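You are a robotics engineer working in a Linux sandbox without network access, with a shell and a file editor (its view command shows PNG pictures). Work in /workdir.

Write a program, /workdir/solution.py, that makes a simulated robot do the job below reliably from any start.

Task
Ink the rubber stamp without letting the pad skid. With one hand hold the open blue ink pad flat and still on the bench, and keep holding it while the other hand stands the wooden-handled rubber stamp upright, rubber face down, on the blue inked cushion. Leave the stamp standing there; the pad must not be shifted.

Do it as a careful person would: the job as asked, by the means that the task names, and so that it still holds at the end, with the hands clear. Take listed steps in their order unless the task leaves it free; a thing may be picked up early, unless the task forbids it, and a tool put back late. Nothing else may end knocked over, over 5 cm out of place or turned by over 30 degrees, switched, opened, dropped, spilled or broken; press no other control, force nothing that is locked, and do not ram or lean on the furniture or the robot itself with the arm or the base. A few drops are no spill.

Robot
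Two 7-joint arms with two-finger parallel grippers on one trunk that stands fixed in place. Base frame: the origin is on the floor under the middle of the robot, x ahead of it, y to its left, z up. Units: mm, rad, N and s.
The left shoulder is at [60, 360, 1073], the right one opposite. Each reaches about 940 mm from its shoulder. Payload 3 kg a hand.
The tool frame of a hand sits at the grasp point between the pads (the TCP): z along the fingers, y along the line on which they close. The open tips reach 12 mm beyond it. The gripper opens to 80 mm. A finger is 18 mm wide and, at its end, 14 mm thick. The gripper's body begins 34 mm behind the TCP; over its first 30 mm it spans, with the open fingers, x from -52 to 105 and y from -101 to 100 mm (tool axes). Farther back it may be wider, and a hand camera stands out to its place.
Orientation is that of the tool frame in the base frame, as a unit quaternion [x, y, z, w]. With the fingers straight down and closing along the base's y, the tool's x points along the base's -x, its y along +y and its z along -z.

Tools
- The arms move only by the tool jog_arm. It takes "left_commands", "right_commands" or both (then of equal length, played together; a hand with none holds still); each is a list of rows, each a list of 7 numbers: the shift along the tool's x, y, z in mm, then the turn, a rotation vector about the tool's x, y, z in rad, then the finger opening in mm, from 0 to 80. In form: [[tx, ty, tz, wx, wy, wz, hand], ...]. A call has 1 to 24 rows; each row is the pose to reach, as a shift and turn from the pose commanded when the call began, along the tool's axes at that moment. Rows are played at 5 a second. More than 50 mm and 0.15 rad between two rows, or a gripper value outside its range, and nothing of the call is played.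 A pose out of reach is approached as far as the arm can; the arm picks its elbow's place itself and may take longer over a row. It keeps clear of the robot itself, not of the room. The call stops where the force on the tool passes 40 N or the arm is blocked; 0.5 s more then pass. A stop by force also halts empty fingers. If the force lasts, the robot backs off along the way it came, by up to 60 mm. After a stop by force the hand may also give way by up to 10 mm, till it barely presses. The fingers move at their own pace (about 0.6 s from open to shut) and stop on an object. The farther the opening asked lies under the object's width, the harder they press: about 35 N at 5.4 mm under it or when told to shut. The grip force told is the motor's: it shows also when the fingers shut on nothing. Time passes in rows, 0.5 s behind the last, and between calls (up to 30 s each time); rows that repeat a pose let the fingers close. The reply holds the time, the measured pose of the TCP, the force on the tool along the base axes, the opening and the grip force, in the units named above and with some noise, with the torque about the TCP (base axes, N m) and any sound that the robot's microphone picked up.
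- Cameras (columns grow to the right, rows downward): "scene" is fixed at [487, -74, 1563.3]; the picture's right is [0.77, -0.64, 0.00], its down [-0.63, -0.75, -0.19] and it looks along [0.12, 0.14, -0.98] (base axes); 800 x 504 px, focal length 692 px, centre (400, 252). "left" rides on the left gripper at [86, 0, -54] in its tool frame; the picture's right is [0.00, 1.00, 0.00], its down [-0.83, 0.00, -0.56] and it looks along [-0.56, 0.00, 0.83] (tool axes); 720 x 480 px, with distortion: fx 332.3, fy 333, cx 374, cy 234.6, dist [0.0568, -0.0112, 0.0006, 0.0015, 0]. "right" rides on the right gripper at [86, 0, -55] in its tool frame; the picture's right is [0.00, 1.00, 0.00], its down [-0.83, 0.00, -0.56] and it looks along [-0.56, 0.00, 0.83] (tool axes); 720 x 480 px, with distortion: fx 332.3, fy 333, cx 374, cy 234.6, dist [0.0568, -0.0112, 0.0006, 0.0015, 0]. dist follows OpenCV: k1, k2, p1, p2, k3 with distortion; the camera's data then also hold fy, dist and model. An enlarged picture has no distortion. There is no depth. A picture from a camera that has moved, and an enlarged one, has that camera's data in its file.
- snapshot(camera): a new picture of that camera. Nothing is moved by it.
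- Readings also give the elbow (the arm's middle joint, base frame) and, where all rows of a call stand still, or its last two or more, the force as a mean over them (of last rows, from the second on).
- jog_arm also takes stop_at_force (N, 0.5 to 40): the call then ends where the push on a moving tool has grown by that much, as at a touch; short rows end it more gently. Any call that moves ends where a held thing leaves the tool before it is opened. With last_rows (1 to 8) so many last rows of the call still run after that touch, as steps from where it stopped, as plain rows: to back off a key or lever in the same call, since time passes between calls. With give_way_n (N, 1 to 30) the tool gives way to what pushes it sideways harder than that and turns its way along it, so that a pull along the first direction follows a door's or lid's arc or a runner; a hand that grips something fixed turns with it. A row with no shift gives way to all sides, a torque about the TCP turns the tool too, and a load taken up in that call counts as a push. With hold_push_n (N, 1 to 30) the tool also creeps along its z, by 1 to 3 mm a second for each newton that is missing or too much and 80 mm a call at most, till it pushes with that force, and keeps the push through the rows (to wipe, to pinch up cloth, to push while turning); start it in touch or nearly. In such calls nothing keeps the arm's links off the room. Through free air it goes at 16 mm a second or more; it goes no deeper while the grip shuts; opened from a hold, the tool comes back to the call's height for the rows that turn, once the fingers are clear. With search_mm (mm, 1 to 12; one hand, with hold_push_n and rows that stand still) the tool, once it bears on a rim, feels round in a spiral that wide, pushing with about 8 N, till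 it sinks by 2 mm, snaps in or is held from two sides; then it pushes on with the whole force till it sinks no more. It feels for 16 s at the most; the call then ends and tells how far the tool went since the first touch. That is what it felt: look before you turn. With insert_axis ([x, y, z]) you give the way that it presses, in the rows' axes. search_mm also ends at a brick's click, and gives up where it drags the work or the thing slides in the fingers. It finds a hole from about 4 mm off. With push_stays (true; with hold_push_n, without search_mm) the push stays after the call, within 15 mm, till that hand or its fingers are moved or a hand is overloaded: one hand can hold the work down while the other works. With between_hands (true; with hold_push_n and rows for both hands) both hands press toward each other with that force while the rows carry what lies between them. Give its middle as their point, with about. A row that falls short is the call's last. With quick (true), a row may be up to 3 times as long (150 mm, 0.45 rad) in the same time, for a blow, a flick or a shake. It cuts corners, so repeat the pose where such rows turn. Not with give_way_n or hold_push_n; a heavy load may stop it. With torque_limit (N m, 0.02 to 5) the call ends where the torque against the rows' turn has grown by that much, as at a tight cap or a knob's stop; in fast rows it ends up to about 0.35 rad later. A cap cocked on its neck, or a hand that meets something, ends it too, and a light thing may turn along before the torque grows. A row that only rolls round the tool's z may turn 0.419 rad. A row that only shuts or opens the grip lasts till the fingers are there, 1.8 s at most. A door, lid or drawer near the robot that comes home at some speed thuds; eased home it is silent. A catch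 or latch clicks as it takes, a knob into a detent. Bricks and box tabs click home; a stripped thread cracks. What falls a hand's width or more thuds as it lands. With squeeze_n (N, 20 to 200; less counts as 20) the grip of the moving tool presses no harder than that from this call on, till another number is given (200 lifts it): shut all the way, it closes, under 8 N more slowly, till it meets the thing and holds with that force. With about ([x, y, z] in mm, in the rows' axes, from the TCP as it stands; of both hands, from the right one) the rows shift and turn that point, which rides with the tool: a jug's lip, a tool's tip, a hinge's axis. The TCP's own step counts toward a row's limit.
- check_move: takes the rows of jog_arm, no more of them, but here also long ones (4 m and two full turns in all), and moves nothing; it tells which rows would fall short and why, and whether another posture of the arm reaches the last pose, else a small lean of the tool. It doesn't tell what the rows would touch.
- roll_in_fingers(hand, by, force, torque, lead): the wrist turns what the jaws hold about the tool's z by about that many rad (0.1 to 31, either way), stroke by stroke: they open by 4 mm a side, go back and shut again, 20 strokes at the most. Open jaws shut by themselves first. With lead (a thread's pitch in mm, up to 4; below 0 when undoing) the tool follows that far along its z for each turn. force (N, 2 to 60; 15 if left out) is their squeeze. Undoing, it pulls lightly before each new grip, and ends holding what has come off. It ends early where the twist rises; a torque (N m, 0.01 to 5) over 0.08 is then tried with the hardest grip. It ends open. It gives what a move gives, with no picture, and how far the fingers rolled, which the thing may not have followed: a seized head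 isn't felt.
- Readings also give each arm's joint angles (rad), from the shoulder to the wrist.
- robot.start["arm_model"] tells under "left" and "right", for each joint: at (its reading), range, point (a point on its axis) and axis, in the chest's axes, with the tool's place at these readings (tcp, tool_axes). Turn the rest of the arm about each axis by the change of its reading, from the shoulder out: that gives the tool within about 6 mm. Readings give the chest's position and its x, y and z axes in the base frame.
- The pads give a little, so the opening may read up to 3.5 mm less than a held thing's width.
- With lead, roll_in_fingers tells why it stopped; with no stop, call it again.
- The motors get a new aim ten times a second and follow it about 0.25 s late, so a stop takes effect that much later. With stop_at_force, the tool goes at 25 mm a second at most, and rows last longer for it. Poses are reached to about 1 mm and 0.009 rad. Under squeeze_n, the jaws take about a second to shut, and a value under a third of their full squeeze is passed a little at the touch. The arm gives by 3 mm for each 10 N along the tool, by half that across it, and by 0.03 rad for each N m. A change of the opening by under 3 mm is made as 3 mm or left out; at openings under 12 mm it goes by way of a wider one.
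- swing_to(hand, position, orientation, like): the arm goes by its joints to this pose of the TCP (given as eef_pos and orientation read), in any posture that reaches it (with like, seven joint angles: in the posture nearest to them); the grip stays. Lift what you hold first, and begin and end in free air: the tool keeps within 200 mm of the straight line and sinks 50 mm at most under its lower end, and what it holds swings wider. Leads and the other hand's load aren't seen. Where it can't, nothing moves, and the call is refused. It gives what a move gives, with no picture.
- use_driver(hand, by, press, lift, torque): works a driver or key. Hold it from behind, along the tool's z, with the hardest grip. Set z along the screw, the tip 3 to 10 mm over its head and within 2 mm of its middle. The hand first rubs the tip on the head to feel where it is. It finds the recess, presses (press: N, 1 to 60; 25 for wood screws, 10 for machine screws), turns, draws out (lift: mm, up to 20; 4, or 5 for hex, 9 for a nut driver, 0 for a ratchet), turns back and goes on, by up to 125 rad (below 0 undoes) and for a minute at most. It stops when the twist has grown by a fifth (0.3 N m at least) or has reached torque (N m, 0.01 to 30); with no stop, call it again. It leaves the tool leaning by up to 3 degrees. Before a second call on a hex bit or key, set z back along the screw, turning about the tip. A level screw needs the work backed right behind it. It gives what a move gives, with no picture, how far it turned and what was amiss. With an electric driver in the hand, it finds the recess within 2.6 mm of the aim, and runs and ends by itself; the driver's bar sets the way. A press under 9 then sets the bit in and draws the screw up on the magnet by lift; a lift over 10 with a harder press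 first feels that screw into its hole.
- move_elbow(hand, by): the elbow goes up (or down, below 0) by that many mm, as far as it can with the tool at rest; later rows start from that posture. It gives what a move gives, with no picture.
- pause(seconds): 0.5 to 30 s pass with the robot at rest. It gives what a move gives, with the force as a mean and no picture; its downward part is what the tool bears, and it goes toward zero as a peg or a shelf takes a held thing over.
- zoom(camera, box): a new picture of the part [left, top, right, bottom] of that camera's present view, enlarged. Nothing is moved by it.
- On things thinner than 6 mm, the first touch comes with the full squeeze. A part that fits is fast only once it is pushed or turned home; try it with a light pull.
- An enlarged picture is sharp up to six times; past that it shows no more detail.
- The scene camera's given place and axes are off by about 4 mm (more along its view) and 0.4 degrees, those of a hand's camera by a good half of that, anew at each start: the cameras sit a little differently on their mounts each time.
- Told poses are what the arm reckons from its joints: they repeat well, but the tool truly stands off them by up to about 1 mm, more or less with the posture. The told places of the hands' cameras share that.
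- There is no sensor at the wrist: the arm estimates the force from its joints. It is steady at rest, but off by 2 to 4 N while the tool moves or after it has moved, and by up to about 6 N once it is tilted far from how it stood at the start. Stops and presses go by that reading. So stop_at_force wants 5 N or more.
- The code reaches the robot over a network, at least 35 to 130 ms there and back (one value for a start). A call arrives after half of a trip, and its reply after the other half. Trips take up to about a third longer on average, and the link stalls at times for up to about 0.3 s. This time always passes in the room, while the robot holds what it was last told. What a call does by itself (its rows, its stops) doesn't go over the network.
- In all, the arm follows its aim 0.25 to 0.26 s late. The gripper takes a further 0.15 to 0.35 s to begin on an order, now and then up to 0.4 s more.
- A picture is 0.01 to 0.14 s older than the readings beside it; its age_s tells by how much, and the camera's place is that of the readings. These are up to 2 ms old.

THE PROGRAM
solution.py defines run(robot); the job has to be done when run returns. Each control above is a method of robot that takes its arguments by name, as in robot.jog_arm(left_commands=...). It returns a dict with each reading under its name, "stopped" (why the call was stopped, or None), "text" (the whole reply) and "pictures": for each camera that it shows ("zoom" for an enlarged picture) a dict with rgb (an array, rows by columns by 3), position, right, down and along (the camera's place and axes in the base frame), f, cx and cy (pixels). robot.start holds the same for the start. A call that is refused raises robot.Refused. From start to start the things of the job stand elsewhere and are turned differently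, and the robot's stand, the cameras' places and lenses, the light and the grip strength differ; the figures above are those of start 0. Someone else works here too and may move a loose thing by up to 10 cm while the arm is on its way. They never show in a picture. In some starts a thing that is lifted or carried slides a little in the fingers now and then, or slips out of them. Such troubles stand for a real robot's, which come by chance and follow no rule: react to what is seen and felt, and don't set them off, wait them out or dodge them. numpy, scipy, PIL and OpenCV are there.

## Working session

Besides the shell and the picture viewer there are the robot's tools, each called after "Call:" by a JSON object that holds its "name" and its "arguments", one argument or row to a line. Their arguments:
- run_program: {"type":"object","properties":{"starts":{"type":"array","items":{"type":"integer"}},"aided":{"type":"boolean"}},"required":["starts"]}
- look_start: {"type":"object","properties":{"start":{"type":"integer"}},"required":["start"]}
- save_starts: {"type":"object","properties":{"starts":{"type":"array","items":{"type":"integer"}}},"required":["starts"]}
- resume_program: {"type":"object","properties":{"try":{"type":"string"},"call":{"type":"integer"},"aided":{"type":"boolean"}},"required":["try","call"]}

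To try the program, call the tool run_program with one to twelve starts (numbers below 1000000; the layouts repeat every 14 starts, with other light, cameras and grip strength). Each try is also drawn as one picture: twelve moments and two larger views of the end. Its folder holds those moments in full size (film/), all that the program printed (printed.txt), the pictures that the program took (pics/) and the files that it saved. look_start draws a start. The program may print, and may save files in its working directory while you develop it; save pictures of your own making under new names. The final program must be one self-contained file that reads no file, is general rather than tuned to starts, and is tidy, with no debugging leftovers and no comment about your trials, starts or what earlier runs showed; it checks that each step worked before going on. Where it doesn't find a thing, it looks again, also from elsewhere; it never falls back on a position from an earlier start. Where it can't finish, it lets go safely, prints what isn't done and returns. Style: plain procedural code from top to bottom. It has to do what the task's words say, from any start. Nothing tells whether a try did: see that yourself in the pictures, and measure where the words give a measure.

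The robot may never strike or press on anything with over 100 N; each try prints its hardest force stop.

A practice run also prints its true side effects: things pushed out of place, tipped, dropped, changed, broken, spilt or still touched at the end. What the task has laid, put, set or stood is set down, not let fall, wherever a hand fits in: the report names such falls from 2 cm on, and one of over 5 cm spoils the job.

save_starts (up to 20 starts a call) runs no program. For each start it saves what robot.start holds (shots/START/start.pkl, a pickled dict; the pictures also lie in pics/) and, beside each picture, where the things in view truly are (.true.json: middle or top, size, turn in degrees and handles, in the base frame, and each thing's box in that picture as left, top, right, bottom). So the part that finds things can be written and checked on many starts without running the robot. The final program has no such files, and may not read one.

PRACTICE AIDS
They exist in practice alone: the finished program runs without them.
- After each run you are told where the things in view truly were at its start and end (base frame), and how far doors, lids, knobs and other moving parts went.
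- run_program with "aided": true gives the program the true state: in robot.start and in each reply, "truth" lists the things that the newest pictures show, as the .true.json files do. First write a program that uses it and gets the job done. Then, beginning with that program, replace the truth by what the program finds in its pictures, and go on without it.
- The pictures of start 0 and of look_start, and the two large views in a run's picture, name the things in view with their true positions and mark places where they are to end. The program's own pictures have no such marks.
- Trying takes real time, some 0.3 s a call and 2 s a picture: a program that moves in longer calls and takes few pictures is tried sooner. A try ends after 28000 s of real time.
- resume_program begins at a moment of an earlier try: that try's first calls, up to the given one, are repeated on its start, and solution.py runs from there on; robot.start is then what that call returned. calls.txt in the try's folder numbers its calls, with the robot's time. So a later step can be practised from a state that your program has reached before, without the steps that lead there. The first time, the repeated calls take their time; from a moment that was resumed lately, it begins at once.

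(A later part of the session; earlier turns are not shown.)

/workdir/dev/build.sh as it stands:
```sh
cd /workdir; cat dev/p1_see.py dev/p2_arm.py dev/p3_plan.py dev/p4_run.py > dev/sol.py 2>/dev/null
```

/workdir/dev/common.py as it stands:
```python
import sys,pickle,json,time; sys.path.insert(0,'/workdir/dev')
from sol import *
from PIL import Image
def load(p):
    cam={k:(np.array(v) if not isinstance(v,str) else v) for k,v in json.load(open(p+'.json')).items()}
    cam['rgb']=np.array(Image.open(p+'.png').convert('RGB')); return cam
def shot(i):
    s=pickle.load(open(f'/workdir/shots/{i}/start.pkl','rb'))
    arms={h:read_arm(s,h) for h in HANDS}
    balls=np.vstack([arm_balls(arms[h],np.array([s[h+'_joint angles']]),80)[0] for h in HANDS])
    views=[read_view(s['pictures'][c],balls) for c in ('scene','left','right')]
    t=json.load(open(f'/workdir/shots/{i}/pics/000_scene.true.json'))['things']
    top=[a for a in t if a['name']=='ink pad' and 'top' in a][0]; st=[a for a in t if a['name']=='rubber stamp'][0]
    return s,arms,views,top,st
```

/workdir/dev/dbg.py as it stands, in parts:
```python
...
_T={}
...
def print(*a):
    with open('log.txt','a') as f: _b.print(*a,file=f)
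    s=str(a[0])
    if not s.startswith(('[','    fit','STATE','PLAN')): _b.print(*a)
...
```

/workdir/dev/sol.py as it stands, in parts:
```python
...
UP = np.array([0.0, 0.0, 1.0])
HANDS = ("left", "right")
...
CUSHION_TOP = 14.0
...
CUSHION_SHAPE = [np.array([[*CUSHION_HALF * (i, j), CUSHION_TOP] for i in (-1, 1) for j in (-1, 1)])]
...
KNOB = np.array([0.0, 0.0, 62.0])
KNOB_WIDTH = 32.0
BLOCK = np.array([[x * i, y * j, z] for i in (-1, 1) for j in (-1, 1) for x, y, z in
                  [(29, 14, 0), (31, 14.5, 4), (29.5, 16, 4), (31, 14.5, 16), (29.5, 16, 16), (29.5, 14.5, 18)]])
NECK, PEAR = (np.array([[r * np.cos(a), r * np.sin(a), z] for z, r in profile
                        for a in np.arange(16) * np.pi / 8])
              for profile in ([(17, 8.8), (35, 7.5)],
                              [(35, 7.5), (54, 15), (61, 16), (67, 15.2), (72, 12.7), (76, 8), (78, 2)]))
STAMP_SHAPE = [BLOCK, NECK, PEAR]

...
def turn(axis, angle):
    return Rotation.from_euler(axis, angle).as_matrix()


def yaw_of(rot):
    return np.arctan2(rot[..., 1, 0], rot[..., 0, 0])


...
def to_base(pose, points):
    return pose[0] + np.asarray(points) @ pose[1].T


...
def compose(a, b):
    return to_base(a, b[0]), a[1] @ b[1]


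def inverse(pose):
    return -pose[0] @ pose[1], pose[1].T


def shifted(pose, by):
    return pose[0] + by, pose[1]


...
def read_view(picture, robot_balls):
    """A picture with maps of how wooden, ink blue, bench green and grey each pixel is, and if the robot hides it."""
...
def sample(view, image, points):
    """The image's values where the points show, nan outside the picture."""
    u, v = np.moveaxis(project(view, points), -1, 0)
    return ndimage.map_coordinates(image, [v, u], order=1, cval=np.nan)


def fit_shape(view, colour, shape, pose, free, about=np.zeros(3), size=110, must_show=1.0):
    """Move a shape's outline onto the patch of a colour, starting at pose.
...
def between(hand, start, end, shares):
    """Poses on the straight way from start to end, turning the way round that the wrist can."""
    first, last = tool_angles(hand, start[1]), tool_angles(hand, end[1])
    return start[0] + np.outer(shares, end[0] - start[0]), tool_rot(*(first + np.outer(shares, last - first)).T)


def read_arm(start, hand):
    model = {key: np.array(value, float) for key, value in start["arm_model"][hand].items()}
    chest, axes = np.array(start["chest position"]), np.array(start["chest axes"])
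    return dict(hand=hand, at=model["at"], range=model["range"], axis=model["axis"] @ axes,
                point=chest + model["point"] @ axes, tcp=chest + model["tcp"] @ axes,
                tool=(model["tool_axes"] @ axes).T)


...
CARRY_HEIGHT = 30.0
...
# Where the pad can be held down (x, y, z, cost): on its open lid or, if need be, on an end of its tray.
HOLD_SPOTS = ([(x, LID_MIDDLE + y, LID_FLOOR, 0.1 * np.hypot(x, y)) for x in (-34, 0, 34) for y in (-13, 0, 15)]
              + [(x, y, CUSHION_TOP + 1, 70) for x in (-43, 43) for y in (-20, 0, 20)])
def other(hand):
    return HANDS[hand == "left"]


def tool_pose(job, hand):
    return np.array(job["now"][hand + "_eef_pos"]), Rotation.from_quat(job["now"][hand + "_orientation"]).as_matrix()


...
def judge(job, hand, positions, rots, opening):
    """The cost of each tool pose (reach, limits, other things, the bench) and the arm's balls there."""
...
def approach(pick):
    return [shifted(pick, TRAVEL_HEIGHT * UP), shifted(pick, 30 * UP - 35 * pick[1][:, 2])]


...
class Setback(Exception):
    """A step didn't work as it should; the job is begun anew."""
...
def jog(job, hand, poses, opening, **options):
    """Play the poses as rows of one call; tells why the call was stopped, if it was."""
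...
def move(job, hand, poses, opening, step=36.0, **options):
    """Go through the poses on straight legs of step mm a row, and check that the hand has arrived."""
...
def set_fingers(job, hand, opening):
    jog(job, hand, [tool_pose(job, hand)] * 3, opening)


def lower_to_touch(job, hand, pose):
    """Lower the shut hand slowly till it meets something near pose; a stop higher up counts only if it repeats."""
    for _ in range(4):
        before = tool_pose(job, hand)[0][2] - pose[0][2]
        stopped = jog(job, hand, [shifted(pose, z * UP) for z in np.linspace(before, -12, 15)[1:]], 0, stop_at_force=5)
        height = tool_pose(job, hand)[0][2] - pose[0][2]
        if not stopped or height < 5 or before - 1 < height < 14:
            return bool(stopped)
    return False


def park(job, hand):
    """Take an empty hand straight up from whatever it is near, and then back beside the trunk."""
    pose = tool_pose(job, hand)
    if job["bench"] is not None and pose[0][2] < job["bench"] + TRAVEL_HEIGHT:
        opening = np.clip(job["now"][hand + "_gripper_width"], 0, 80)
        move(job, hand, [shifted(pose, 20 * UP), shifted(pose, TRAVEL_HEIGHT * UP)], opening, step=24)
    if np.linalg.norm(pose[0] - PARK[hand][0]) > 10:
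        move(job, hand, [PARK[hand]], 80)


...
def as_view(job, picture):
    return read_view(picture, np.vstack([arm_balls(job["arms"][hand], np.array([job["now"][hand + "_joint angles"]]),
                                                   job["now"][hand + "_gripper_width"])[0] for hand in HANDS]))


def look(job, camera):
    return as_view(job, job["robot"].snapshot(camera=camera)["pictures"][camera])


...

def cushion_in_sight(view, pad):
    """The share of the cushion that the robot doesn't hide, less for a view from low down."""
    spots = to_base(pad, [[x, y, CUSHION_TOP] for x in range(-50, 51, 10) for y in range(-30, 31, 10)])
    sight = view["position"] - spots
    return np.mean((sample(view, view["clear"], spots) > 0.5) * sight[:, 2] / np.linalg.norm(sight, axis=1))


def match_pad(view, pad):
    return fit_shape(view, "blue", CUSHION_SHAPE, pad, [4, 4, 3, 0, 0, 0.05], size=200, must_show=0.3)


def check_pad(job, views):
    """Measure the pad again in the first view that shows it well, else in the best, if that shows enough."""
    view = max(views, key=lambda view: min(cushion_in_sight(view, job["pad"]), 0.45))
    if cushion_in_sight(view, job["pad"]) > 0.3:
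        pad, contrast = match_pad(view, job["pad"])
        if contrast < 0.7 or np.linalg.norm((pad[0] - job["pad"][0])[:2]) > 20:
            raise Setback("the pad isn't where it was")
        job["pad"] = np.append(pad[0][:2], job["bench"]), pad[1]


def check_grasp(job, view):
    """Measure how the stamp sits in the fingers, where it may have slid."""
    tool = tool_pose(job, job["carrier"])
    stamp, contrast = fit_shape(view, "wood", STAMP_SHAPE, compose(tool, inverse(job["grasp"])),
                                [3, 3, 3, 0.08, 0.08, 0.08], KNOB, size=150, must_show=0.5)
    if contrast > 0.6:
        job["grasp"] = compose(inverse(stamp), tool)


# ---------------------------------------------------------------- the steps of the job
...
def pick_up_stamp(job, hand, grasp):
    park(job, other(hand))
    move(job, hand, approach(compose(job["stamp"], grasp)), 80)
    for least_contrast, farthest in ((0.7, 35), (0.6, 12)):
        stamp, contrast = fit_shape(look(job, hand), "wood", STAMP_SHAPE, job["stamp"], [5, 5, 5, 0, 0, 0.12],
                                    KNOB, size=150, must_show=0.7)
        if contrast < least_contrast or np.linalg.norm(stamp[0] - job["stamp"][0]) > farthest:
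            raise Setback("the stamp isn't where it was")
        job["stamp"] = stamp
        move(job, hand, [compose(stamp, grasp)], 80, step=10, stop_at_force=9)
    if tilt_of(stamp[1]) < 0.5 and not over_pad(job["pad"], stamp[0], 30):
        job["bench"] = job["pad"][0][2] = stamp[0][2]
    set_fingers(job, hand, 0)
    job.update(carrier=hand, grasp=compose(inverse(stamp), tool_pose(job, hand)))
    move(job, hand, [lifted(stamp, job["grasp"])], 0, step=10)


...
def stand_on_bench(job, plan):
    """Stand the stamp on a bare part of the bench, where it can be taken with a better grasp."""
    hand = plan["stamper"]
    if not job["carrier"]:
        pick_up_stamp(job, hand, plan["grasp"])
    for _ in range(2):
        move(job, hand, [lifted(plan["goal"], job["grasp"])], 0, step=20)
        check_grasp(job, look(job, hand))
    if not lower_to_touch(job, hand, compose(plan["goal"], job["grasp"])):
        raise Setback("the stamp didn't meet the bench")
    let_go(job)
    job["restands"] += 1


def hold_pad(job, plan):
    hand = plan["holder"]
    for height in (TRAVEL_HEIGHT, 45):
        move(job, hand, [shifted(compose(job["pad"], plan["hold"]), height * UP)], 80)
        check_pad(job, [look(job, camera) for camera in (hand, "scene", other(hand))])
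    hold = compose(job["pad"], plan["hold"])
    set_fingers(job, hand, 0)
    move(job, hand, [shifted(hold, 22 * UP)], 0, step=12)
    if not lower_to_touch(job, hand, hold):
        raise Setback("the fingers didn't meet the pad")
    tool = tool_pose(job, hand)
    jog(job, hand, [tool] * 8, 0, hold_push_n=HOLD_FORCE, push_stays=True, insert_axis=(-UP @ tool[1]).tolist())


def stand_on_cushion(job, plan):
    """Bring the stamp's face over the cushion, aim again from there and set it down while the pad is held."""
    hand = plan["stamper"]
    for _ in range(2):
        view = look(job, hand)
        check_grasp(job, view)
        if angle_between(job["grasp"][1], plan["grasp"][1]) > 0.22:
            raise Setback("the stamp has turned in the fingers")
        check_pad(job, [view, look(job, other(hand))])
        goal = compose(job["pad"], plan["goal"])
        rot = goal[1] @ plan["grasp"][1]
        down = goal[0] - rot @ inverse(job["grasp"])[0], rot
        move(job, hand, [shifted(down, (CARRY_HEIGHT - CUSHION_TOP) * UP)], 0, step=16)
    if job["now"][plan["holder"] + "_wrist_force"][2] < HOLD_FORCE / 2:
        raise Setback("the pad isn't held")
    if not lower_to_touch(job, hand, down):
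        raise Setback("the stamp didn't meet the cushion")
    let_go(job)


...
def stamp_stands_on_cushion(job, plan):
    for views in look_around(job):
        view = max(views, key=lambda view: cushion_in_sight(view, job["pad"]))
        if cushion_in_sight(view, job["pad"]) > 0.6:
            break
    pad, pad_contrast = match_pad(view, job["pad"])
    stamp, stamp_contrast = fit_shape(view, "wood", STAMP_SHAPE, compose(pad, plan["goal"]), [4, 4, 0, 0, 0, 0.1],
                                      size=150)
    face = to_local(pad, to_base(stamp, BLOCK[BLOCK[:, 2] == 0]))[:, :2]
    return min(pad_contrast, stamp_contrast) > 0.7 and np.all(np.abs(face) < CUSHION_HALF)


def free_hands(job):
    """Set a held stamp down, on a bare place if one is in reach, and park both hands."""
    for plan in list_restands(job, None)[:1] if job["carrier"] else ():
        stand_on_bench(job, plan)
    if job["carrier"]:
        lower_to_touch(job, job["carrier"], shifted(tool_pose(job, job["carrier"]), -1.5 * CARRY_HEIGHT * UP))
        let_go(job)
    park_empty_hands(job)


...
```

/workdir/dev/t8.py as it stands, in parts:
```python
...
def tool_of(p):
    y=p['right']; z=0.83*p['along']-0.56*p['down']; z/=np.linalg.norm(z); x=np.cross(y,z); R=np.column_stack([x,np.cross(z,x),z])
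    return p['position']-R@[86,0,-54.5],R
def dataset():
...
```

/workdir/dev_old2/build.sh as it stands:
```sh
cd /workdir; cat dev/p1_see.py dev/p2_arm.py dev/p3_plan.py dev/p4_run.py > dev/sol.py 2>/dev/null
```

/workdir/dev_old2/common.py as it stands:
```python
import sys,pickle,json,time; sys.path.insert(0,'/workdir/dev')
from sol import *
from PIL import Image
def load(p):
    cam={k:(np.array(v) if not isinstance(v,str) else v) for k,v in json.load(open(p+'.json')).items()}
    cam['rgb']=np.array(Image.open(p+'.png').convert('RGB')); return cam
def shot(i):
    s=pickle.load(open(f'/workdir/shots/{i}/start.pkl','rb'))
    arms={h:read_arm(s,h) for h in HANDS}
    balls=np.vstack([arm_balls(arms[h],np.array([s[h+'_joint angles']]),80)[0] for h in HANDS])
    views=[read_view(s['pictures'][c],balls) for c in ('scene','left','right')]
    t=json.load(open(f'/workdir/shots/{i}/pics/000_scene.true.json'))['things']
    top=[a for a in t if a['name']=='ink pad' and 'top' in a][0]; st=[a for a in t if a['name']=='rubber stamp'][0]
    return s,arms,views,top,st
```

```bash
cd /workdir; cat > dev/t9.py <<'EOF'
from t8 import *
D=dataset(); V=[read_view(p,b) for _,_,p,b,_ in D]
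def shape(knob=1.0,block=0.0,low=0):
    B=BLOCK.copy(); B[:,:2]-=block*np.sign(B[:,:2]); B[B[:,2]==0,2]=low
    P=PEAR*[knob,knob,1]; P[:,2]=np.where(P[:,2]>62,62+(P[:,2]-62)*knob,P[:,2])
    return [B,NECK*[knob,knob,1],P]
for args in [(1,0,0),(1,0,3),(.97,0,0),(.97,0,3),(1,.5,3),(.97,.5,3),(.95,.5,3),(.97,1,3)][int(sys.argv[1])::2]:
    R=[]
    for (name,dist,p,balls,true),v in zip(D,V):
        q,c=fit_shape(v,'wood',shape(*args),true,[5,5,5,0,0,.12],KNOB,size=150,must_show=0.7)
        e=q[0]-true[0]; T=tool_of(p); u=to_base(true,KNOB/2)-p['position']; u/=np.linalg.norm(u)
        R.append([dist>25,e@u,*(e@T[1]),e[2],c,name.endswith('left.png')])
    R=np.array(R)
    for far in (1,0):
        r=R[R[:,0]==far]; print(args,'far' if far else 'near','view,toolxyz,z,c mean',r[:,1:7].mean(0).round(2),'sd',r[:,1:6].std(0).round(1),'L/R x',r[r[:,7]==1,2].mean().round(1),r[r[:,7]==0,2].mean().round(1))
EOF
cd dev; export OMP_NUM_THREADS=1 OPENBLAS_NUM_THREADS=1; (python3 t9.py 0 > /tmp/a.txt 2>&1 & python3 t9.py 1 > /tmp/b.txt 2>&1; wait); cat /tmp/a.txt /tmp/b.txt
```

```text
(1, 0, 0) far view,toolxyz,z,c mean [ 2.14 -0.12 -0.32  2.27 -1.83  0.88] sd [2.8 2.4 1.3 2.3 1.7] L/R x 1.3 -1.6
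(1, 0, 0) near view,toolxyz,z,c mean [ 2.02 -0.65 -0.26  2.2  -1.63  0.82] sd [3.6 2.5 1.4 2.9 1.9] L/R x 0.7 -2.4
(0.97, 0, 0) far view,toolxyz,z,c mean [ 1.38  0.21 -0.25  1.57 -1.32  0.88] sd [3.  2.3 1.4 2.6 2. ] L/R x 1.5 -1.2
(0.97, 0, 0) near view,toolxyz,z,c mean [ 1.16 -0.19 -0.27  1.46 -1.09  0.82] sd [3.6 2.5 1.4 3.  2. ] L/R x 1.2 -1.9
(1, 0.5, 3) far view,toolxyz,z,c mean [ 0.62  0.68 -0.29  0.97 -1.04  0.89] sd [2.7 2.3 1.3 2.2 1.7] L/R x 1.9 -0.7
(1, 0.5, 3) near view,toolxyz,z,c mean [ 0.09  1.08 -0.32  1.17 -1.46  0.83] sd [3.4 2.5 1.4 2.8 2. ] L/R x 2.2 -0.3
(0.95, 0.5, 3) far view,toolxyz,z,c mean [-0.98  1.19 -0.26 -0.56  0.19  0.88] sd [2.9 2.3 1.3 2.4 2. ] L/R x 2.5 -0.2
(0.95, 0.5, 3) near view,toolxyz,z,c mean [-0.94  1.6  -0.3   0.25 -0.72  0.82] sd [3.3 2.5 1.4 2.6 1.9] L/R x 2.9 -0.0
(1, 0, 3) far view,toolxyz,z,c mean [ 1.82  0.15 -0.32  2.04 -1.78  0.89] sd [2.9 2.2 1.3 2.4 1.8] L/R x 1.4 -1.2
(1, 0, 3) near view,toolxyz,z,c mean [ 0.88  0.47 -0.31  1.68 -1.68  0.82] sd [3.5 2.5 1.4 2.9 2. ] L/R x 1.6 -1.0
(0.97, 0, 3) far view,toolxyz,z,c mean [ 0.81  0.41 -0.31  1.07 -0.98  0.88] sd [2.7 2.3 1.3 2.3 1.8] L/R x 1.8 -1.1
(0.97, 0, 3) near view,toolxyz,z,c mean [ 0.01  0.93 -0.3   0.92 -1.13  0.82] sd [3.6 2.5 1.4 3.  2.1] L/R x 2.2 -0.7
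(0.97, 0.5, 3) far view,toolxyz,z,c mean [-0.35  0.97 -0.27  0.03 -0.28  0.89] sd [2.7 2.3 1.3 2.2 1.7] L/R x 2.2 -0.4
(0.97, 0.5, 3) near view,toolxyz,z,c mean [-0.72  1.47 -0.31  0.44 -0.9   0.83] sd [3.4 2.5 1.4 2.8 2. ] L/R x 2.6 -0.0
(0.97, 1, 3) far view,toolxyz,z,c mean [-1.84  1.61 -0.26 -1.3   0.69  0.89] sd [2.7 2.3 1.3 2.2 1.9] L/R x 2.9 0.2
(0.97, 1, 3) near view,toolxyz,z,c mean [-1.48  2.03 -0.29 -0.08 -0.63  0.83] sd [3.4 2.5 1.4 2.7 2. ] L/R x 3.2 0.6
```

```bash
cd /workdir; python3 - <<'EOF'
p='/workdir/dev/p1_see.py'; s=open(p).read()
a=s.index('BLOCK = np.array'); b=s.index('STAMP_SHAPE =')
s=s[:a]+'''FACE = np.array([[29 * i, 14 * j, 0] for i in (-1, 1) for j in (-1, 1)])
BLOCK = np.array([[x * i, y * j, z] for i in (-1, 1) for j in (-1, 1) for x, y, z in
                  [(29, 14, 3), (30.6, 14, 4), (29, 15.6, 4), (30.6, 14, 16), (29, 15.6, 16), (29, 14, 18)]])
NECK, PEAR = (np.array([[r * np.cos(a), r * np.sin(a), z] for z, r in profile for a in np.arange(16) * np.pi / 8])
              for profile in ([(17, 8.5), (35, 7.3)],
                              [(35, 7.3), (54, 14.6), (61, 15.5), (67, 14.7), (72, 12.3), (75.6, 7.8), (77.5, 2)]))
'''+s[b:]
open(p,'w').write(s)

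p='/workdir/dev/p3_plan.py'; s=open(p).read()
s=s.replace("shifted(pick, 30 * UP - 35 * pick[1][:, 2])]","shifted(pick, 18 * UP - 45 * pick[1][:, 2])]")
s=s.replace("for x in (-34, 0, 34) for y in (-13, 0, 15)]","for x in (-33, 0, 33) for y in (-13, 0, 14)]")
open(p,'w').write(s)

p='/workdir/dev/p4_run.py'; s=open(p).read()
a=s.index('def lower_to_touch'); b=s.index('def park(')
s=s[:a]+'''def lower_to_touch(job, hand, level):
    """Lower the shut hand slowly till it meets something near level; a stop higher up counts only if it repeats."""
    for _ in range(4):
        pose = tool_pose(job, hand)
        before = pose[0][2] - level
        stopped = jog(job, hand, [shifted(pose, -z * UP) for z in np.linspace(0, before + 12, 15)[1:]], 0,
                      stop_at_force=5)
        height = tool_pose(job, hand)[0][2] - level
        if not stopped or height < 5 or before - 1 < height < 14:
            return bool(stopped)
    return False


'''+s[b:]
s=s.replace('lower_to_touch(job, hand, compose(plan["goal"], job["grasp"]))','lower_to_touch(job, hand, compose(plan["goal"], job["grasp"])[0][2])')
s=s.replace('lower_to_touch(job, hand, hold)','lower_to_touch(job, hand, hold[0][2])')
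s=s.replace('lower_to_touch(job, hand, down)','lower_to_touch(job, hand, down[0][2])')
s=s.replace('''        lower_to_touch(job, job["carrier"], shifted(tool_pose(job, job["carrier"]), -1.5 * CARRY_HEIGHT * UP))
''','''        lower_to_touch(job, job["carrier"], job["bench"] + KNOB_WIDTH / 2)
''')
a=s.index('def cushion_in_sight'); b=s.index('def check_grasp')
s=s[:a]+'''def cushion_in_sight(view, pad):
    """The share of the cushion that neither robot nor stamp hides, less for a view from low down."""
    spots = to_base(pad, [[x, y, CUSHION_TOP] for x in range(-50, 51, 10) for y in range(-30, 31, 10)])
    sight = view["position"] - spots
    shows = sample(view, view["clear"] * (1 - view["wood"]), spots) > 0.5
    return np.mean(shows * sight[:, 2] / np.linalg.norm(sight, axis=1))


def match_pad(view, pad):
    return fit_shape(view, "blue", CUSHION_SHAPE, pad, [4, 4, 3, 0, 0, 0.05], size=200, must_show=0.3)


def check_pad(job, hand):
    """Measure the pad again from a hand, this one first; the far scene camera serves only to bear it out."""
    missed = False
    for camera in (hand, other(hand), "scene"):
        view = look(job, camera)
        sight = cushion_in_sight(view, job["pad"])
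        if sight > 0.3:
            pad, contrast = match_pad(view, job["pad"])
            if contrast > 0.7 and np.linalg.norm((pad[0] - job["pad"][0])[:2]) < 20:
                if camera != "scene":
                    job["pad"] = np.append(pad[0][:2], job["bench"]), pad[1]
                return
            missed |= sight > 0.45
    if missed:
        raise Setback("the pad isn't where it was")


'''+s[b:]
s=s.replace('''def check_grasp(job, view):
    """Measure how the stamp sits in the fingers, where it may have slid."""
    tool = tool_pose(job, job["carrier"])
''','''def check_grasp(job):
    """Measure how the stamp sits in the fingers, where it may have slid."""
    view, tool = look(job, job["carrier"]), tool_pose(job, job["carrier"])
''')
s=s.replace('check_grasp(job, look(job, hand))','check_grasp(job)')
s=s.replace('''        view = look(job, hand)
        check_grasp(job, view)
''','''        check_grasp(job)
''')
s=s.replace('check_pad(job, [view, look(job, other(hand))])','check_pad(job, hand)')
s=s.replace('check_pad(job, [look(job, camera) for camera in (hand, "scene", other(hand))])','check_pad(job, hand)')
s=s.replace("((0.7, 35), (0.6, 12))","((0.6, 35), (0.55, 14))")
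s=s.replace('''        if cushion_in_sight(view, job["pad"]) > 0.6:''','''        if cushion_in_sight(view, job["pad"]) > 0.45:''')
s=s.replace("to_base(stamp, BLOCK[BLOCK[:, 2] == 0])","to_base(stamp, FACE)")
open(p,'w').write(s)
EOF
sh dev/build.sh; sed -n 15,26p runs/010_start22/calls.txt; grep -E "^\[(19|20|21|22)\]" runs/010_start22/log.txt | cut -c1-150
cat > /tmp/exp.py <<'EOF'

def run(robot):
    arms = {hand: read_arm(robot.start, hand) for hand in HANDS}
    job = dict(robot=robot, now=robot.start, arms=arms, bench=720, carrier=None)
    h='left'
    pad=(np.array([848.6,-48.4,718.]),turn('z',np.radians(21)))
    def show(tag):
        n=job['now']
        z=robot.snapshot(camera='scene')['pictures']['scene']; v=as_view(job,z)
        ps=[fit_shape(v,'blue',CUSHION_SHAPE,shifted(pad,d),[2,2,0,0,0,.02],size=300,must_show=0.3)[0] for d in ([0,0,0],[1,-1,0],[-1,1,0])]
        print(tag,n[h+'_eef_pos'],n[h+'_wrist_force'],'pad',np.mean([p[0][:2] for p in ps],0).round(1),np.degrees(np.mean([yaw_of(p[1]) for p in ps])).round(1))
    show('start')
    top=tool_pose(job,h); ax=(-UP@top[1]).tolist()
    for rep in range(2):
        lower_to_touch(job,h,737); show('A touch')
        jog(job,h,[tool_pose(job,h)]*8,0,hold_push_n=8,push_stays=True,insert_axis=ax); show('A hold')
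        move(job,h,[shifted(tool_pose(job,h),20*UP)],0,step=24); move(job,h,[top],0); show('A up')
        move(job,h,[shifted(top,-10*UP)],0,step=5)
        jog(job,h,[tool_pose(job,h)]*12,0,hold_push_n=8,push_stays=True,insert_axis=ax); show('B hold')
        move(job,h,[shifted(tool_pose(job,h),20*UP)],0,step=24); move(job,h,[top],0); show('B up')
        move(job,h,[shifted(top,-10*UP)],0,step=5)
        jog(job,h,[tool_pose(job,h)]*12,0,hold_push_n=5,push_stays=True,insert_axis=ax); show('C hold')
        move(job,h,[shifted(tool_pose(job,h),20*UP)],0,step=24); move(job,h,[top],0); show('C up')
EOF
cat dev/sol.py /tmp/exp.py > solution.py
```

```text
15 34.6 s jog_arm
16 34.6 s snapshot
17 34.8 s snapshot
18 34.9 s snapshot
19 37.4 s jog_arm
20 38.4 s jog_arm
21 41.1 s jog_arm
22 43.3 s jog_arm
23 43.4 s snapshot
24 43.8 s snapshot
25 46.0 s jog_arm
26 46.1 s snapshot
[19] 37.4 l n3 [816.3, 34.2, 779.6] F[-1.1, 1.3, -1.7] w0.0 g17.2    
[20] 38.4 l n2 [815.0, 36.4, 756.7] F[-0.8, 2.4, -0.4] w0.0 g16.3    
[21] 41.1 l n14 [814.6, 37.4, 738.6] F[-1.6, 2.8, -1.2] w0.0 g16.3 {'stop_at_force': 5} stopped in row 11 (left hand): the force on the tool changed b
[22] 43.3 l n8 [816.6, 37.1, 738.6] F[-4.8, 3.5, 9.2] w0.0 g16.8 {'hold_push_n': 8, 'push_stays': True}   
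```

Call:
{"name": "resume_program", "arguments": {
  "try": "010_start22",
  "call": 20,
  "aided": true
}}

```text
start 22: the program ran to its end; ended at 112 s after 39 calls; force stops 0; side effects: stamp is still touched; picture: runs/011_start22/film.png
truly, at the start (base frame, mm): ink pad middle [837.0, -14.0, 728.0], turned 21.0 degrees; rubber stamp middle [748.0, 164.0, 759.0], turned 130.0 degrees; ink pad top [850.0, -48.0, 734.0], turned 21.0 degrees; based vacuum jug middle [733.0, -498.0, 841.0], turned 78.0 degrees
truly, at the end (base frame, mm): ink pad middle [841.0, -15.0, 728.0], turned 21.0 degrees; rubber stamp middle [733.0, -116.0, 788.0], turned -159.0 degrees; ink pad top [854.0, -49.0, 734.0], turned 21.0 degrees; marker pen middle [850.0, -260.0, 729.0], turned 0.0 degrees; socket wrench middle [1050.0, 60.0, 756.0], turned -10.0 degrees; based vacuum jug middle [733.0, -498.0, 841.0], turned 78.0 degrees; jug lid middle [729.0, -519.0, 729.0], turned to 0.0 degrees (shut 0.0, open 70.0)
truly, parts that move: jug lid turns from 0 (shut) to 70 (open) degrees: 0 at the start, 0 to 0 on the way, 0 at the end
start [815.2, 36.7, 756.8] [-0.8, 2.4, -0.4] pad [848.5 -48.4] 20.8
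A touch [815.9, 37.1, 738.7] [-1.1, 2.1, -0.6] pad [848.9 -48.6] 20.8
A hold [816.2, 36.9, 738.6] [-3.0, 2.7, 7.8] pad [849.3 -48.8] 20.8
A up [814.7, 36.8, 757.3] [-0.3, 2.5, -1.9] pad [849.1 -48.8] 20.9
B hold [817.0, 36.0, 738.5] [-3.9, 2.0, 8.0] pad [850.  -48.7] 20.8
B up [815.6, 37.2, 757.4] [-1.4, 0.9, -1.3] pad [849.7 -48.3] 20.8
C hold [816.0, 36.5, 738.7] [-2.0, 2.3, 5.1] pad [850.3 -48.7] 20.6
C up [815.5, 36.6, 757.0] [-2.0, 0.2, -2.7] pad [850.1 -48.6] 20.8
A touch [815.0, 36.7, 739.1] [-2.5, 0.1, 1.1] pad [850.5 -48.7] 20.7
A hold [816.0, 36.6, 738.7] [-4.4, 0.9, 9.3] pad [851.2 -49. ] 20.6
A up [815.2, 36.8, 757.3] [-1.6, 0.7, -2.3] pad [851. -49.] 20.7
B hold [816.5, 36.8, 738.8] [-3.3, 1.7, 7.5] pad [852.  -49.3] 20.6
B up [815.0, 36.6, 758.0] [-0.4, 0.8, -0.8] pad [851.9 -49.3] 20.7
C hold [816.3, 36.4, 738.5] [-0.1, 1.8, 5.2] pad [852.6 -49.7] 20.6
C up [815.5, 37.6, 757.0] [0.6, 0.4, -1.2] pad [852.4 -49.6] 20.6
```

```bash
cd /workdir; cat >> dev/dbg.py <<'EOF'
MODE=None
_ink=ink_stamp
def ink_stamp(job,plan):
    if MODE=='drop' and not _T.get('dropped'):
        _T['dropped']=1; h=plan['stamper']
        rng=np.random.default_rng(int(abs(job['pad'][0][0]*1000))%10000)
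        pick_up_stamp(job,h,plan['grasp'])
        down = compose(compose(job["pad"], plan["goal"]), plan["grasp"]); wait=shifted(down,plan['aside']+16*UP)
        for _ in range(50):
            P,R=between(h,tool_pose(job,h),wait,[rng.uniform(.3,1)]); st=compose((P[0],R[0]),inverse(job['grasp']))
            a=rng.choice([0,np.pi])+rng.uniform(-.6,.6); ax=st[1]@[np.cos(a),np.sin(a),0]
            R2=Rotation.from_rotvec(ax*0.6).as_matrix()@R[0]
            if judge(job,h,P,R2[None],80)[0][0]<60: break
        move(job,h,[(P[0],R[0]),(P[0],R2)],0,step=24)
        job['carrier']=None; set_fingers(job,h,80)
        raise Setback('test drop')
    return _ink(job,plan)
EOF
cat > dev/mk.sh <<'EOF'
cd /workdir; sh dev/build.sh; cat dev/sol.py dev/dbg.py > solution.py; if [ -n "$1" ]; then echo "MODE='$1'" >> solution.py; fi
EOF
sh dev/mk.sh drop
```

```text
(no output)
```

Call:
{"name": "run_program", "arguments": {
  "starts": [28,29,30,31,32,33,34,35,36,37,38,39],
  "aided": true
}}

```text
start 28: the program ran to its end; ended at 121 s after 65 calls; force stops 0; side effects: none; picture: runs/012_start28/film.png
truly, at the start (base frame, mm): ink pad middle [605.0, 35.0, 728.0], turned 11.0 degrees; rubber stamp middle [762.0, 11.0, 759.0], turned 49.0 degrees; ink pad top [612.0, -1.0, 734.0], turned 11.0 degrees; marker pen middle [750.0, -260.0, 729.0], turned 0.0 degrees; based vacuum jug middle [633.0, -498.0, 841.0], turned 78.0 degrees; jug lid middle [629.0, -519.0, 729.0], turned to 0.0 degrees (shut 0.0, open 70.0)
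truly, at the end (base frame, mm): ink pad middle [674.0, 56.0, 728.0], turned 18.0 degrees; rubber stamp middle [684.0, 25.0, 773.0], turned -163.0 degrees; ink pad top [685.0, 22.0, 734.0], turned 18.0 degrees; jug base middle [628.0, -522.0, 960.0], turned 78.0 degrees; based vacuum jug middle [633.0, -498.0, 841.0], turned 78.0 degrees; jug lid middle [629.0, -519.0, 729.0], turned to 0.0 degrees (shut 0.0, open 70.0); socket wrench middle [638.0, -688.0, 756.0], turned -136.0 degrees
truly, parts that move: jug lid turns from 0 (shut) to 70 (open) degrees: 0 at the start, 0 to 0 on the way, 0 at the end
Setback: test drop
Setback: the pad isn't where it was
Done: the stamp stands on the cushion.

start 29: the program ran to its end; ended at 126 s after 64 calls; force stops 0; side effects: none; picture: runs/012_start29/film.png
truly, at the start (base frame, mm): ink pad middle [715.0, 26.0, 728.0], turned 88.0 degrees; rubber stamp middle [726.0, 158.0, 759.0], turned 64.0 degrees; ink pad top [751.0, 25.0, 734.0], turned 88.0 degrees; marker pen middle [850.0, -260.0, 729.0], turned 0.0 degrees; based vacuum jug middle [733.0, -498.0, 841.0], turned 78.0 degrees; jug lid middle [729.0, -519.0, 729.0], turned to 0.0 degrees (shut 0.0, open 70.0)
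truly, at the end (base frame, mm): ink pad middle [759.0, 99.0, 728.0], turned 90.0 degrees; rubber stamp middle [797.0, 100.0, 773.0], turned 93.0 degrees; ink pad top [795.0, 99.0, 734.0], turned 90.0 degrees; jug base middle [728.0, -522.0, 960.0], turned 78.0 degrees; based vacuum jug middle [733.0, -498.0, 841.0], turned 78.0 degrees; jug lid middle [729.0, -519.0, 729.0], turned to 0.0 degrees (shut 0.0, open 70.0)
truly, parts that move: jug lid turns from 0 (shut) to 70 (open) degrees: 0 at the start, 0 to 0 on the way, 0 at the end
Setback: the stamp isn't between the fingers
Setback: the pad isn't where it was
Done: the stamp stands on the cushion.

start 30: the program ran to its end; ended at 158 s after 79 calls; force stops 0; side effects: none; picture: runs/012_start30/film.png
truly, at the start (base frame, mm): ink pad middle [790.0, -49.0, 728.0], turned -89.0 degrees; rubber stamp middle [706.0, 73.0, 759.0], turned -74.0 degrees; ink pad top [754.0, -49.0, 734.0], turned -89.0 degrees; marker pen middle [800.0, -310.0, 729.0], turned 0.0 degrees; jug base middle [678.0, -572.0, 960.0], turned 78.0 degrees; based vacuum jug middle [683.0, -548.0, 841.0], turned 78.0 degrees; jug lid middle [679.0, -569.0, 729.0], turned to 0.0 degrees (shut 0.0, open 70.0)
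truly, at the end (base frame, mm): ink pad middle [841.0, -132.0, 728.0], turned -84.0 degrees; rubber stamp middle [807.0, -146.0, 773.0], turned -83.0 degrees; ink pad top [805.0, -136.0, 734.0], turned -84.0 degrees; jug base middle [678.0, -572.0, 960.0], turned 78.0 degrees; based vacuum jug middle [683.0, -548.0, 841.0], turned 78.0 degrees; jug lid middle [679.0, -569.0, 729.0], turned to 0.0 degrees (shut 0.0, open 70.0)
truly, parts that move: jug lid turns from 0 (shut) to 70 (open) degrees: 0 at the start, 0 to 0 on the way, 0 at the end
Setback: test drop
Setback: the pad isn't where it was
Done: the stamp stands on the cushion.

start 31: the program ran to its end; ended at 107 s after 55 calls; force stops 0; side effects: none; picture: runs/012_start31/film.png
truly, at the start (base frame, mm): ink pad middle [709.0, -118.0, 728.0], turned -64.0 degrees; rubber stamp middle [678.0, 46.0, 759.0], turned -130.0 degrees; ink pad top [676.0, -134.0, 734.0], turned -64.0 degrees; jug base middle [678.0, -572.0, 960.0], turned 78.0 degrees; based vacuum jug middle [683.0, -548.0, 841.0], turned 78.0 degrees; jug lid middle [679.0, -569.0, 729.0], turned to 0.0 degrees (shut 0.0, open 70.0); marker pen middle [800.0, -310.0, 729.0], turned 0.0 degrees
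truly, at the end (base frame, mm): ink pad middle [710.0, -118.0, 728.0], turned -64.0 degrees; rubber stamp middle [678.0, -135.0, 773.0], turned -63.0 degrees; ink pad top [678.0, -134.0, 734.0], turned -64.0 degrees; jug base middle [678.0, -572.0, 960.0], turned 78.0 degrees; based vacuum jug middle [683.0, -548.0, 841.0], turned 78.0 degrees; jug lid middle [679.0, -569.0, 729.0], turned to 0.0 degrees (shut 0.0, open 70.0)
truly, parts that move: jug lid turns from 0 (shut) to 70 (open) degrees: 0 at the start, 0 to 0 on the way, 0 at the end
Setback: test drop
Done: the stamp stands on the cushion.

start 32: the program ran to its end; ended at 291 s after 132 calls; force stops 0; side effects: stamp tipped; stamp was dropped, not set down; rubber stamp was let fall 6 cm into its place; picture: runs/012_start32/film.png
truly, at the start (base frame, mm): ink pad middle [710.0, -72.0, 728.0], turned -23.0 degrees; rubber stamp middle [647.0, 147.0, 759.0], turned 170.0 degrees; ink pad top [696.0, -105.0, 734.0], turned -23.0 degrees; marker pen middle [750.0, -260.0, 729.0], turned 0.0 degrees; based vacuum jug middle [633.0, -498.0, 841.0], turned 78.0 degrees; jug lid middle [629.0, -519.0, 729.0], turned to 0.0 degrees (shut 0.0, open 70.0); socket wrench middle [950.0, 60.0, 756.0], turned -10.0 degrees
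truly, at the end (base frame, mm): ink pad middle [709.0, -74.0, 728.0], turned -23.0 degrees; rubber stamp middle [716.0, -17.0, 738.0], turned 154.0 degrees; ink pad top [695.0, -107.0, 734.0], turned -23.0 degrees; jug base middle [628.0, -522.0, 960.0], turned 78.0 degrees; based vacuum jug middle [633.0, -498.0, 841.0], turned 78.0 degrees; jug lid middle [629.0, -519.0, 729.0], turned to 0.0 degrees (shut 0.0, open 70.0); socket wrench middle [638.0, -688.0, 756.0], turned -136.0 degrees
truly, parts that move: jug lid turns from 0 (shut) to 70 (open) degrees: 0 at the start, 0 to 0 on the way, 0 at the end
Setback: test drop
Setback: the pad or the stamp isn't to be seen
Setback: the pad or the stamp isn't to be seen
Setback: the pad or the stamp isn't to be seen
Setback: the pad or the stamp isn't to be seen
Setback: the pad or the stamp isn't to be seen
Setback: the pad or the stamp isn't to be seen
Setback: the pad or the stamp isn't to be seen
Not done: the stamp has not been stood on the cushion of the held pad.

start 33: the program ran to its end; ended at 97 s after 49 calls; force stops 0; side effects: none; picture: runs/012_start33/film.png
truly, at the start (base frame, mm): ink pad middle [770.0, -71.0, 728.0], turned 113.0 degrees; rubber stamp middle [760.0, 218.0, 759.0], turned 158.0 degrees; ink pad top [803.0, -57.0, 734.0], turned 113.0 degrees; marker pen middle [800.0, -310.0, 729.0], turned 0.0 degrees; based vacuum jug middle [683.0, -548.0, 841.0], turned 78.0 degrees; jug lid middle [679.0, -569.0, 729.0], turned to 0.0 degrees (shut 0.0, open 70.0)
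truly, at the end (base frame, mm): ink pad middle [771.0, -71.0, 728.0], turned 114.0 degrees; rubber stamp middle [802.0, -51.0, 773.0], turned 115.0 degrees; ink pad top [804.0, -57.0, 734.0], turned 114.0 degrees; jug base middle [678.0, -572.0, 960.0], turned 78.0 degrees; based vacuum jug middle [683.0, -548.0, 841.0], turned 78.0 degrees; jug lid middle [679.0, -569.0, 729.0], turned to 0.0 degrees (shut 0.0, open 70.0)
truly, parts that move: jug lid turns from 0 (shut) to 70 (open) degrees: 0 at the start, 0 to 0 on the way, 0 at the end
Setback: test drop
Done: the stamp stands on the cushion.

start 34: the program ran to its end; ended at 94 s after 50 calls; force stops 0; side effects: none; picture: runs/012_start34/film.png
truly, at the start (base frame, mm): ink pad middle [680.0, -55.0, 728.0], turned 85.0 degrees; rubber stamp middle [832.0, 172.0, 759.0], turned 108.0 degrees; ink pad top [716.0, -58.0, 734.0], turned 85.0 degrees; marker pen middle [800.0, -210.0, 729.0], turned 0.0 degrees; jug base middle [678.0, -472.0, 960.0], turned 78.0 degrees; based vacuum jug middle [683.0, -448.0, 841.0], turned 78.0 degrees; jug lid middle [679.0, -469.0, 729.0], turned to 0.0 degrees (shut 0.0, open 70.0)
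truly, at the end (base frame, mm): ink pad middle [680.0, -55.0, 728.0], turned 85.0 degrees; rubber stamp middle [718.0, -56.0, 773.0], turned -80.0 degrees; ink pad top [716.0, -58.0, 734.0], turned 85.0 degrees; jug base middle [678.0, -472.0, 960.0], turned 78.0 degrees; based vacuum jug middle [683.0, -448.0, 841.0], turned 78.0 degrees; jug lid middle [679.0, -469.0, 729.0], turned to 0.0 degrees (shut 0.0, open 70.0); socket wrench middle [688.0, -638.0, 756.0], turned -136.0 degrees
truly, parts that move: jug lid turns from 0 (shut) to 70 (open) degrees: 0 at the start, 0 to 0 on the way, 0 at the end
Setback: test drop
Done: the stamp stands on the cushion.

start 35: the program ran to its end; ended at 168 s after 95 calls; force stops 0; side effects: none; picture: runs/012_start35/film.png
truly, at the start (base frame, mm): ink pad middle [735.0, 54.0, 728.0], turned -137.0 degrees; rubber stamp middle [665.0, 294.0, 759.0], turned -148.0 degrees; ink pad top [710.0, 80.0, 734.0], turned -137.0 degrees; marker pen middle [800.0, -260.0, 729.0], turned 0.0 degrees; based vacuum jug middle [683.0, -498.0, 841.0], turned 78.0 degrees
truly, at the end (base frame, mm): ink pad middle [767.0, 102.0, 728.0], turned -138.0 degrees; rubber stamp middle [742.0, 128.0, 773.0], turned -138.0 degrees; ink pad top [743.0, 129.0, 734.0], turned -138.0 degrees; jug base middle [678.0, -522.0, 960.0], turned 78.0 degrees; based vacuum jug middle [683.0, -498.0, 841.0], turned 78.0 degrees; jug lid middle [679.0, -519.0, 729.0], turned to 0.0 degrees (shut 0.0, open 70.0)
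truly, parts that move: jug lid turns from 0 (shut) to 70 (open) degrees: 0 at the start, 0 to 0 on the way, 0 at the end
Setback: test drop
Setback: the pad isn't where it was
Setback: the pad or the stamp isn't to be seen
Done: the stamp stands on the cushion.

start 36: the program ran to its end; ended at 102 s after 51 calls; force stops 0; side effects: none; picture: runs/012_start36/film.png
truly, at the start (base frame, mm): ink pad middle [837.0, -14.0, 728.0], turned 21.0 degrees; rubber stamp middle [748.0, 164.0, 759.0], turned 130.0 degrees; ink pad top [850.0, -48.0, 734.0], turned 21.0 degrees; based vacuum jug middle [733.0, -498.0, 841.0], turned 78.0 degrees; marker pen middle [850.0, -260.0, 729.0], turned 0.0 degrees
truly, at the end (base frame, mm): ink pad middle [839.0, -15.0, 728.0], turned 21.0 degrees; rubber stamp middle [851.0, -51.0, 773.0], turned -158.0 degrees; ink pad top [852.0, -49.0, 734.0], turned 21.0 degrees; jug base middle [728.0, -522.0, 960.0], turned 78.0 degrees; based vacuum jug middle [733.0, -498.0, 841.0], turned 78.0 degrees; jug lid middle [729.0, -519.0, 729.0], turned to 0.0 degrees (shut 0.0, open 70.0)
truly, parts that move: jug lid turns from 0 (shut) to 70 (open) degrees: 0 at the start, 0 to 0 on the way, 0 at the end
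Setback: test drop
Done: the stamp stands on the cushion.

start 37: the program ran to its end; ended at 107 s after 47 calls; force stops 0; side effects: none; picture: runs/012_start37/film.png
truly, at the start (base frame, mm): ink pad middle [729.0, -18.0, 728.0], turned 107.0 degrees; rubber stamp middle [681.0, 209.0, 759.0], turned 120.0 degrees; ink pad top [764.0, -7.0, 734.0], turned 107.0 degrees; jug base middle [678.0, -522.0, 960.0], turned 78.0 degrees; based vacuum jug middle [683.0, -498.0, 841.0], turned 78.0 degrees; marker pen middle [800.0, -260.0, 729.0], turned 0.0 degrees; jug lid middle [679.0, -519.0, 729.0], turned to 0.0 degrees (shut 0.0, open 70.0)
truly, at the end (base frame, mm): ink pad middle [729.0, -18.0, 728.0], turned 107.0 degrees; rubber stamp middle [763.0, 4.0, 773.0], turned 106.0 degrees; ink pad top [764.0, -7.0, 734.0], turned 107.0 degrees; jug base middle [678.0, -522.0, 960.0], turned 78.0 degrees; based vacuum jug middle [683.0, -498.0, 841.0], turned 78.0 degrees; jug lid middle [679.0, -519.0, 729.0], turned to 0.0 degrees (shut 0.0, open 70.0)
truly, parts that move: jug lid turns from 0 (shut) to 70 (open) degrees: 0 at the start, 0 to 0 on the way, 0 at the end
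Setback: the stamp isn't between the fingers
Done: the stamp stands on the cushion.

start 38: the program ran to its end; ended at 270 s after 132 calls; force stops 0; side effects: stamp tipped; stamp on the floor; stamp was dropped, not set down; picture: runs/012_start38/film.png
truly, at the start (base frame, mm): ink pad middle [731.0, 178.0, 728.0], turned -93.0 degrees; rubber stamp middle [596.0, 242.0, 759.0], turned -70.0 degrees; ink pad top [695.0, 180.0, 734.0], turned -93.0 degrees; marker pen middle [750.0, -210.0, 729.0], turned 0.0 degrees; jug base middle [628.0, -472.0, 960.0], turned 78.0 degrees; based vacuum jug middle [633.0, -448.0, 841.0], turned 78.0 degrees; jug lid middle [629.0, -469.0, 729.0], turned to 0.0 degrees (shut 0.0, open 70.0)
truly, at the end (base frame, mm): ink pad middle [731.0, 178.0, 728.0], turned -93.0 degrees; ink pad top [695.0, 180.0, 734.0], turned -93.0 degrees; jug base middle [628.0, -472.0, 960.0], turned 78.0 degrees; based vacuum jug middle [633.0, -448.0, 841.0], turned 78.0 degrees; jug lid middle [629.0, -469.0, 729.0], turned to 0.0 degrees (shut 0.0, open 70.0); socket wrench middle [638.0, -638.0, 756.0], turned -136.0 degrees
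truly, parts that move: jug lid turns from 0 (shut) to 70 (open) degrees: 0 at the start, 0 to 0 on the way, 0 at the end
Setback: test drop
Setback: the pad or the stamp isn't to be seen
Setback: the pad or the stamp isn't to be seen
Setback: the pad or the stamp isn't to be seen
Setback: the pad or the stamp isn't to be seen
Setback: the pad or the stamp isn't to be seen
Setback: the pad or the stamp isn't to be seen
Setback: the pad or the stamp isn't to be seen
Not done: the stamp has not been stood on the cushion of the held pad.

start 39: the program ran to its end; ended at 296 s after 127 calls; force stops 0; side effects: stamp tipped; picture: runs/012_start39/film.png
truly, at the start (base frame, mm): ink pad middle [646.0, -117.0, 728.0], turned 104.0 degrees; rubber stamp middle [739.0, 348.0, 759.0], turned -138.0 degrees; ink pad top [681.0, -109.0, 734.0], turned 104.0 degrees; marker pen middle [750.0, -260.0, 729.0], turned 0.0 degrees; based vacuum jug middle [633.0, -498.0, 841.0], turned 78.0 degrees; jug lid middle [629.0, -519.0, 729.0], turned to 0.0 degrees (shut 0.0, open 70.0)
truly, at the end (base frame, mm): ink pad middle [646.0, -117.0, 728.0], turned 104.0 degrees; rubber stamp middle [724.0, 36.0, 736.0], turned -135.0 degrees; ink pad top [681.0, -109.0, 734.0], turned 104.0 degrees; jug base middle [628.0, -522.0, 960.0], turned 78.0 degrees; based vacuum jug middle [633.0, -498.0, 841.0], turned 78.0 degrees; jug lid middle [629.0, -519.0, 729.0], turned to 0.0 degrees (shut 0.0, open 70.0); socket wrench middle [638.0, -688.0, 756.0], turned -136.0 degrees
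truly, parts that move: jug lid turns from 0 (shut) to 70 (open) degrees: 0 at the start, 0 to 0 on the way, 0 at the end
Setback: test drop
Setback: the stamp isn't between the fingers
Setback: the stamp isn't between the fingers
Setback: the pad or the stamp isn't to be seen
Setback: the pad or the stamp isn't to be seen
Setback: the pad or the stamp isn't to be seen
Setback: the pad or the stamp isn't to be seen
Setback: the pad or the stamp isn't to be seen
Not done: the stamp has not been stood on the cushion of the held pad.
```

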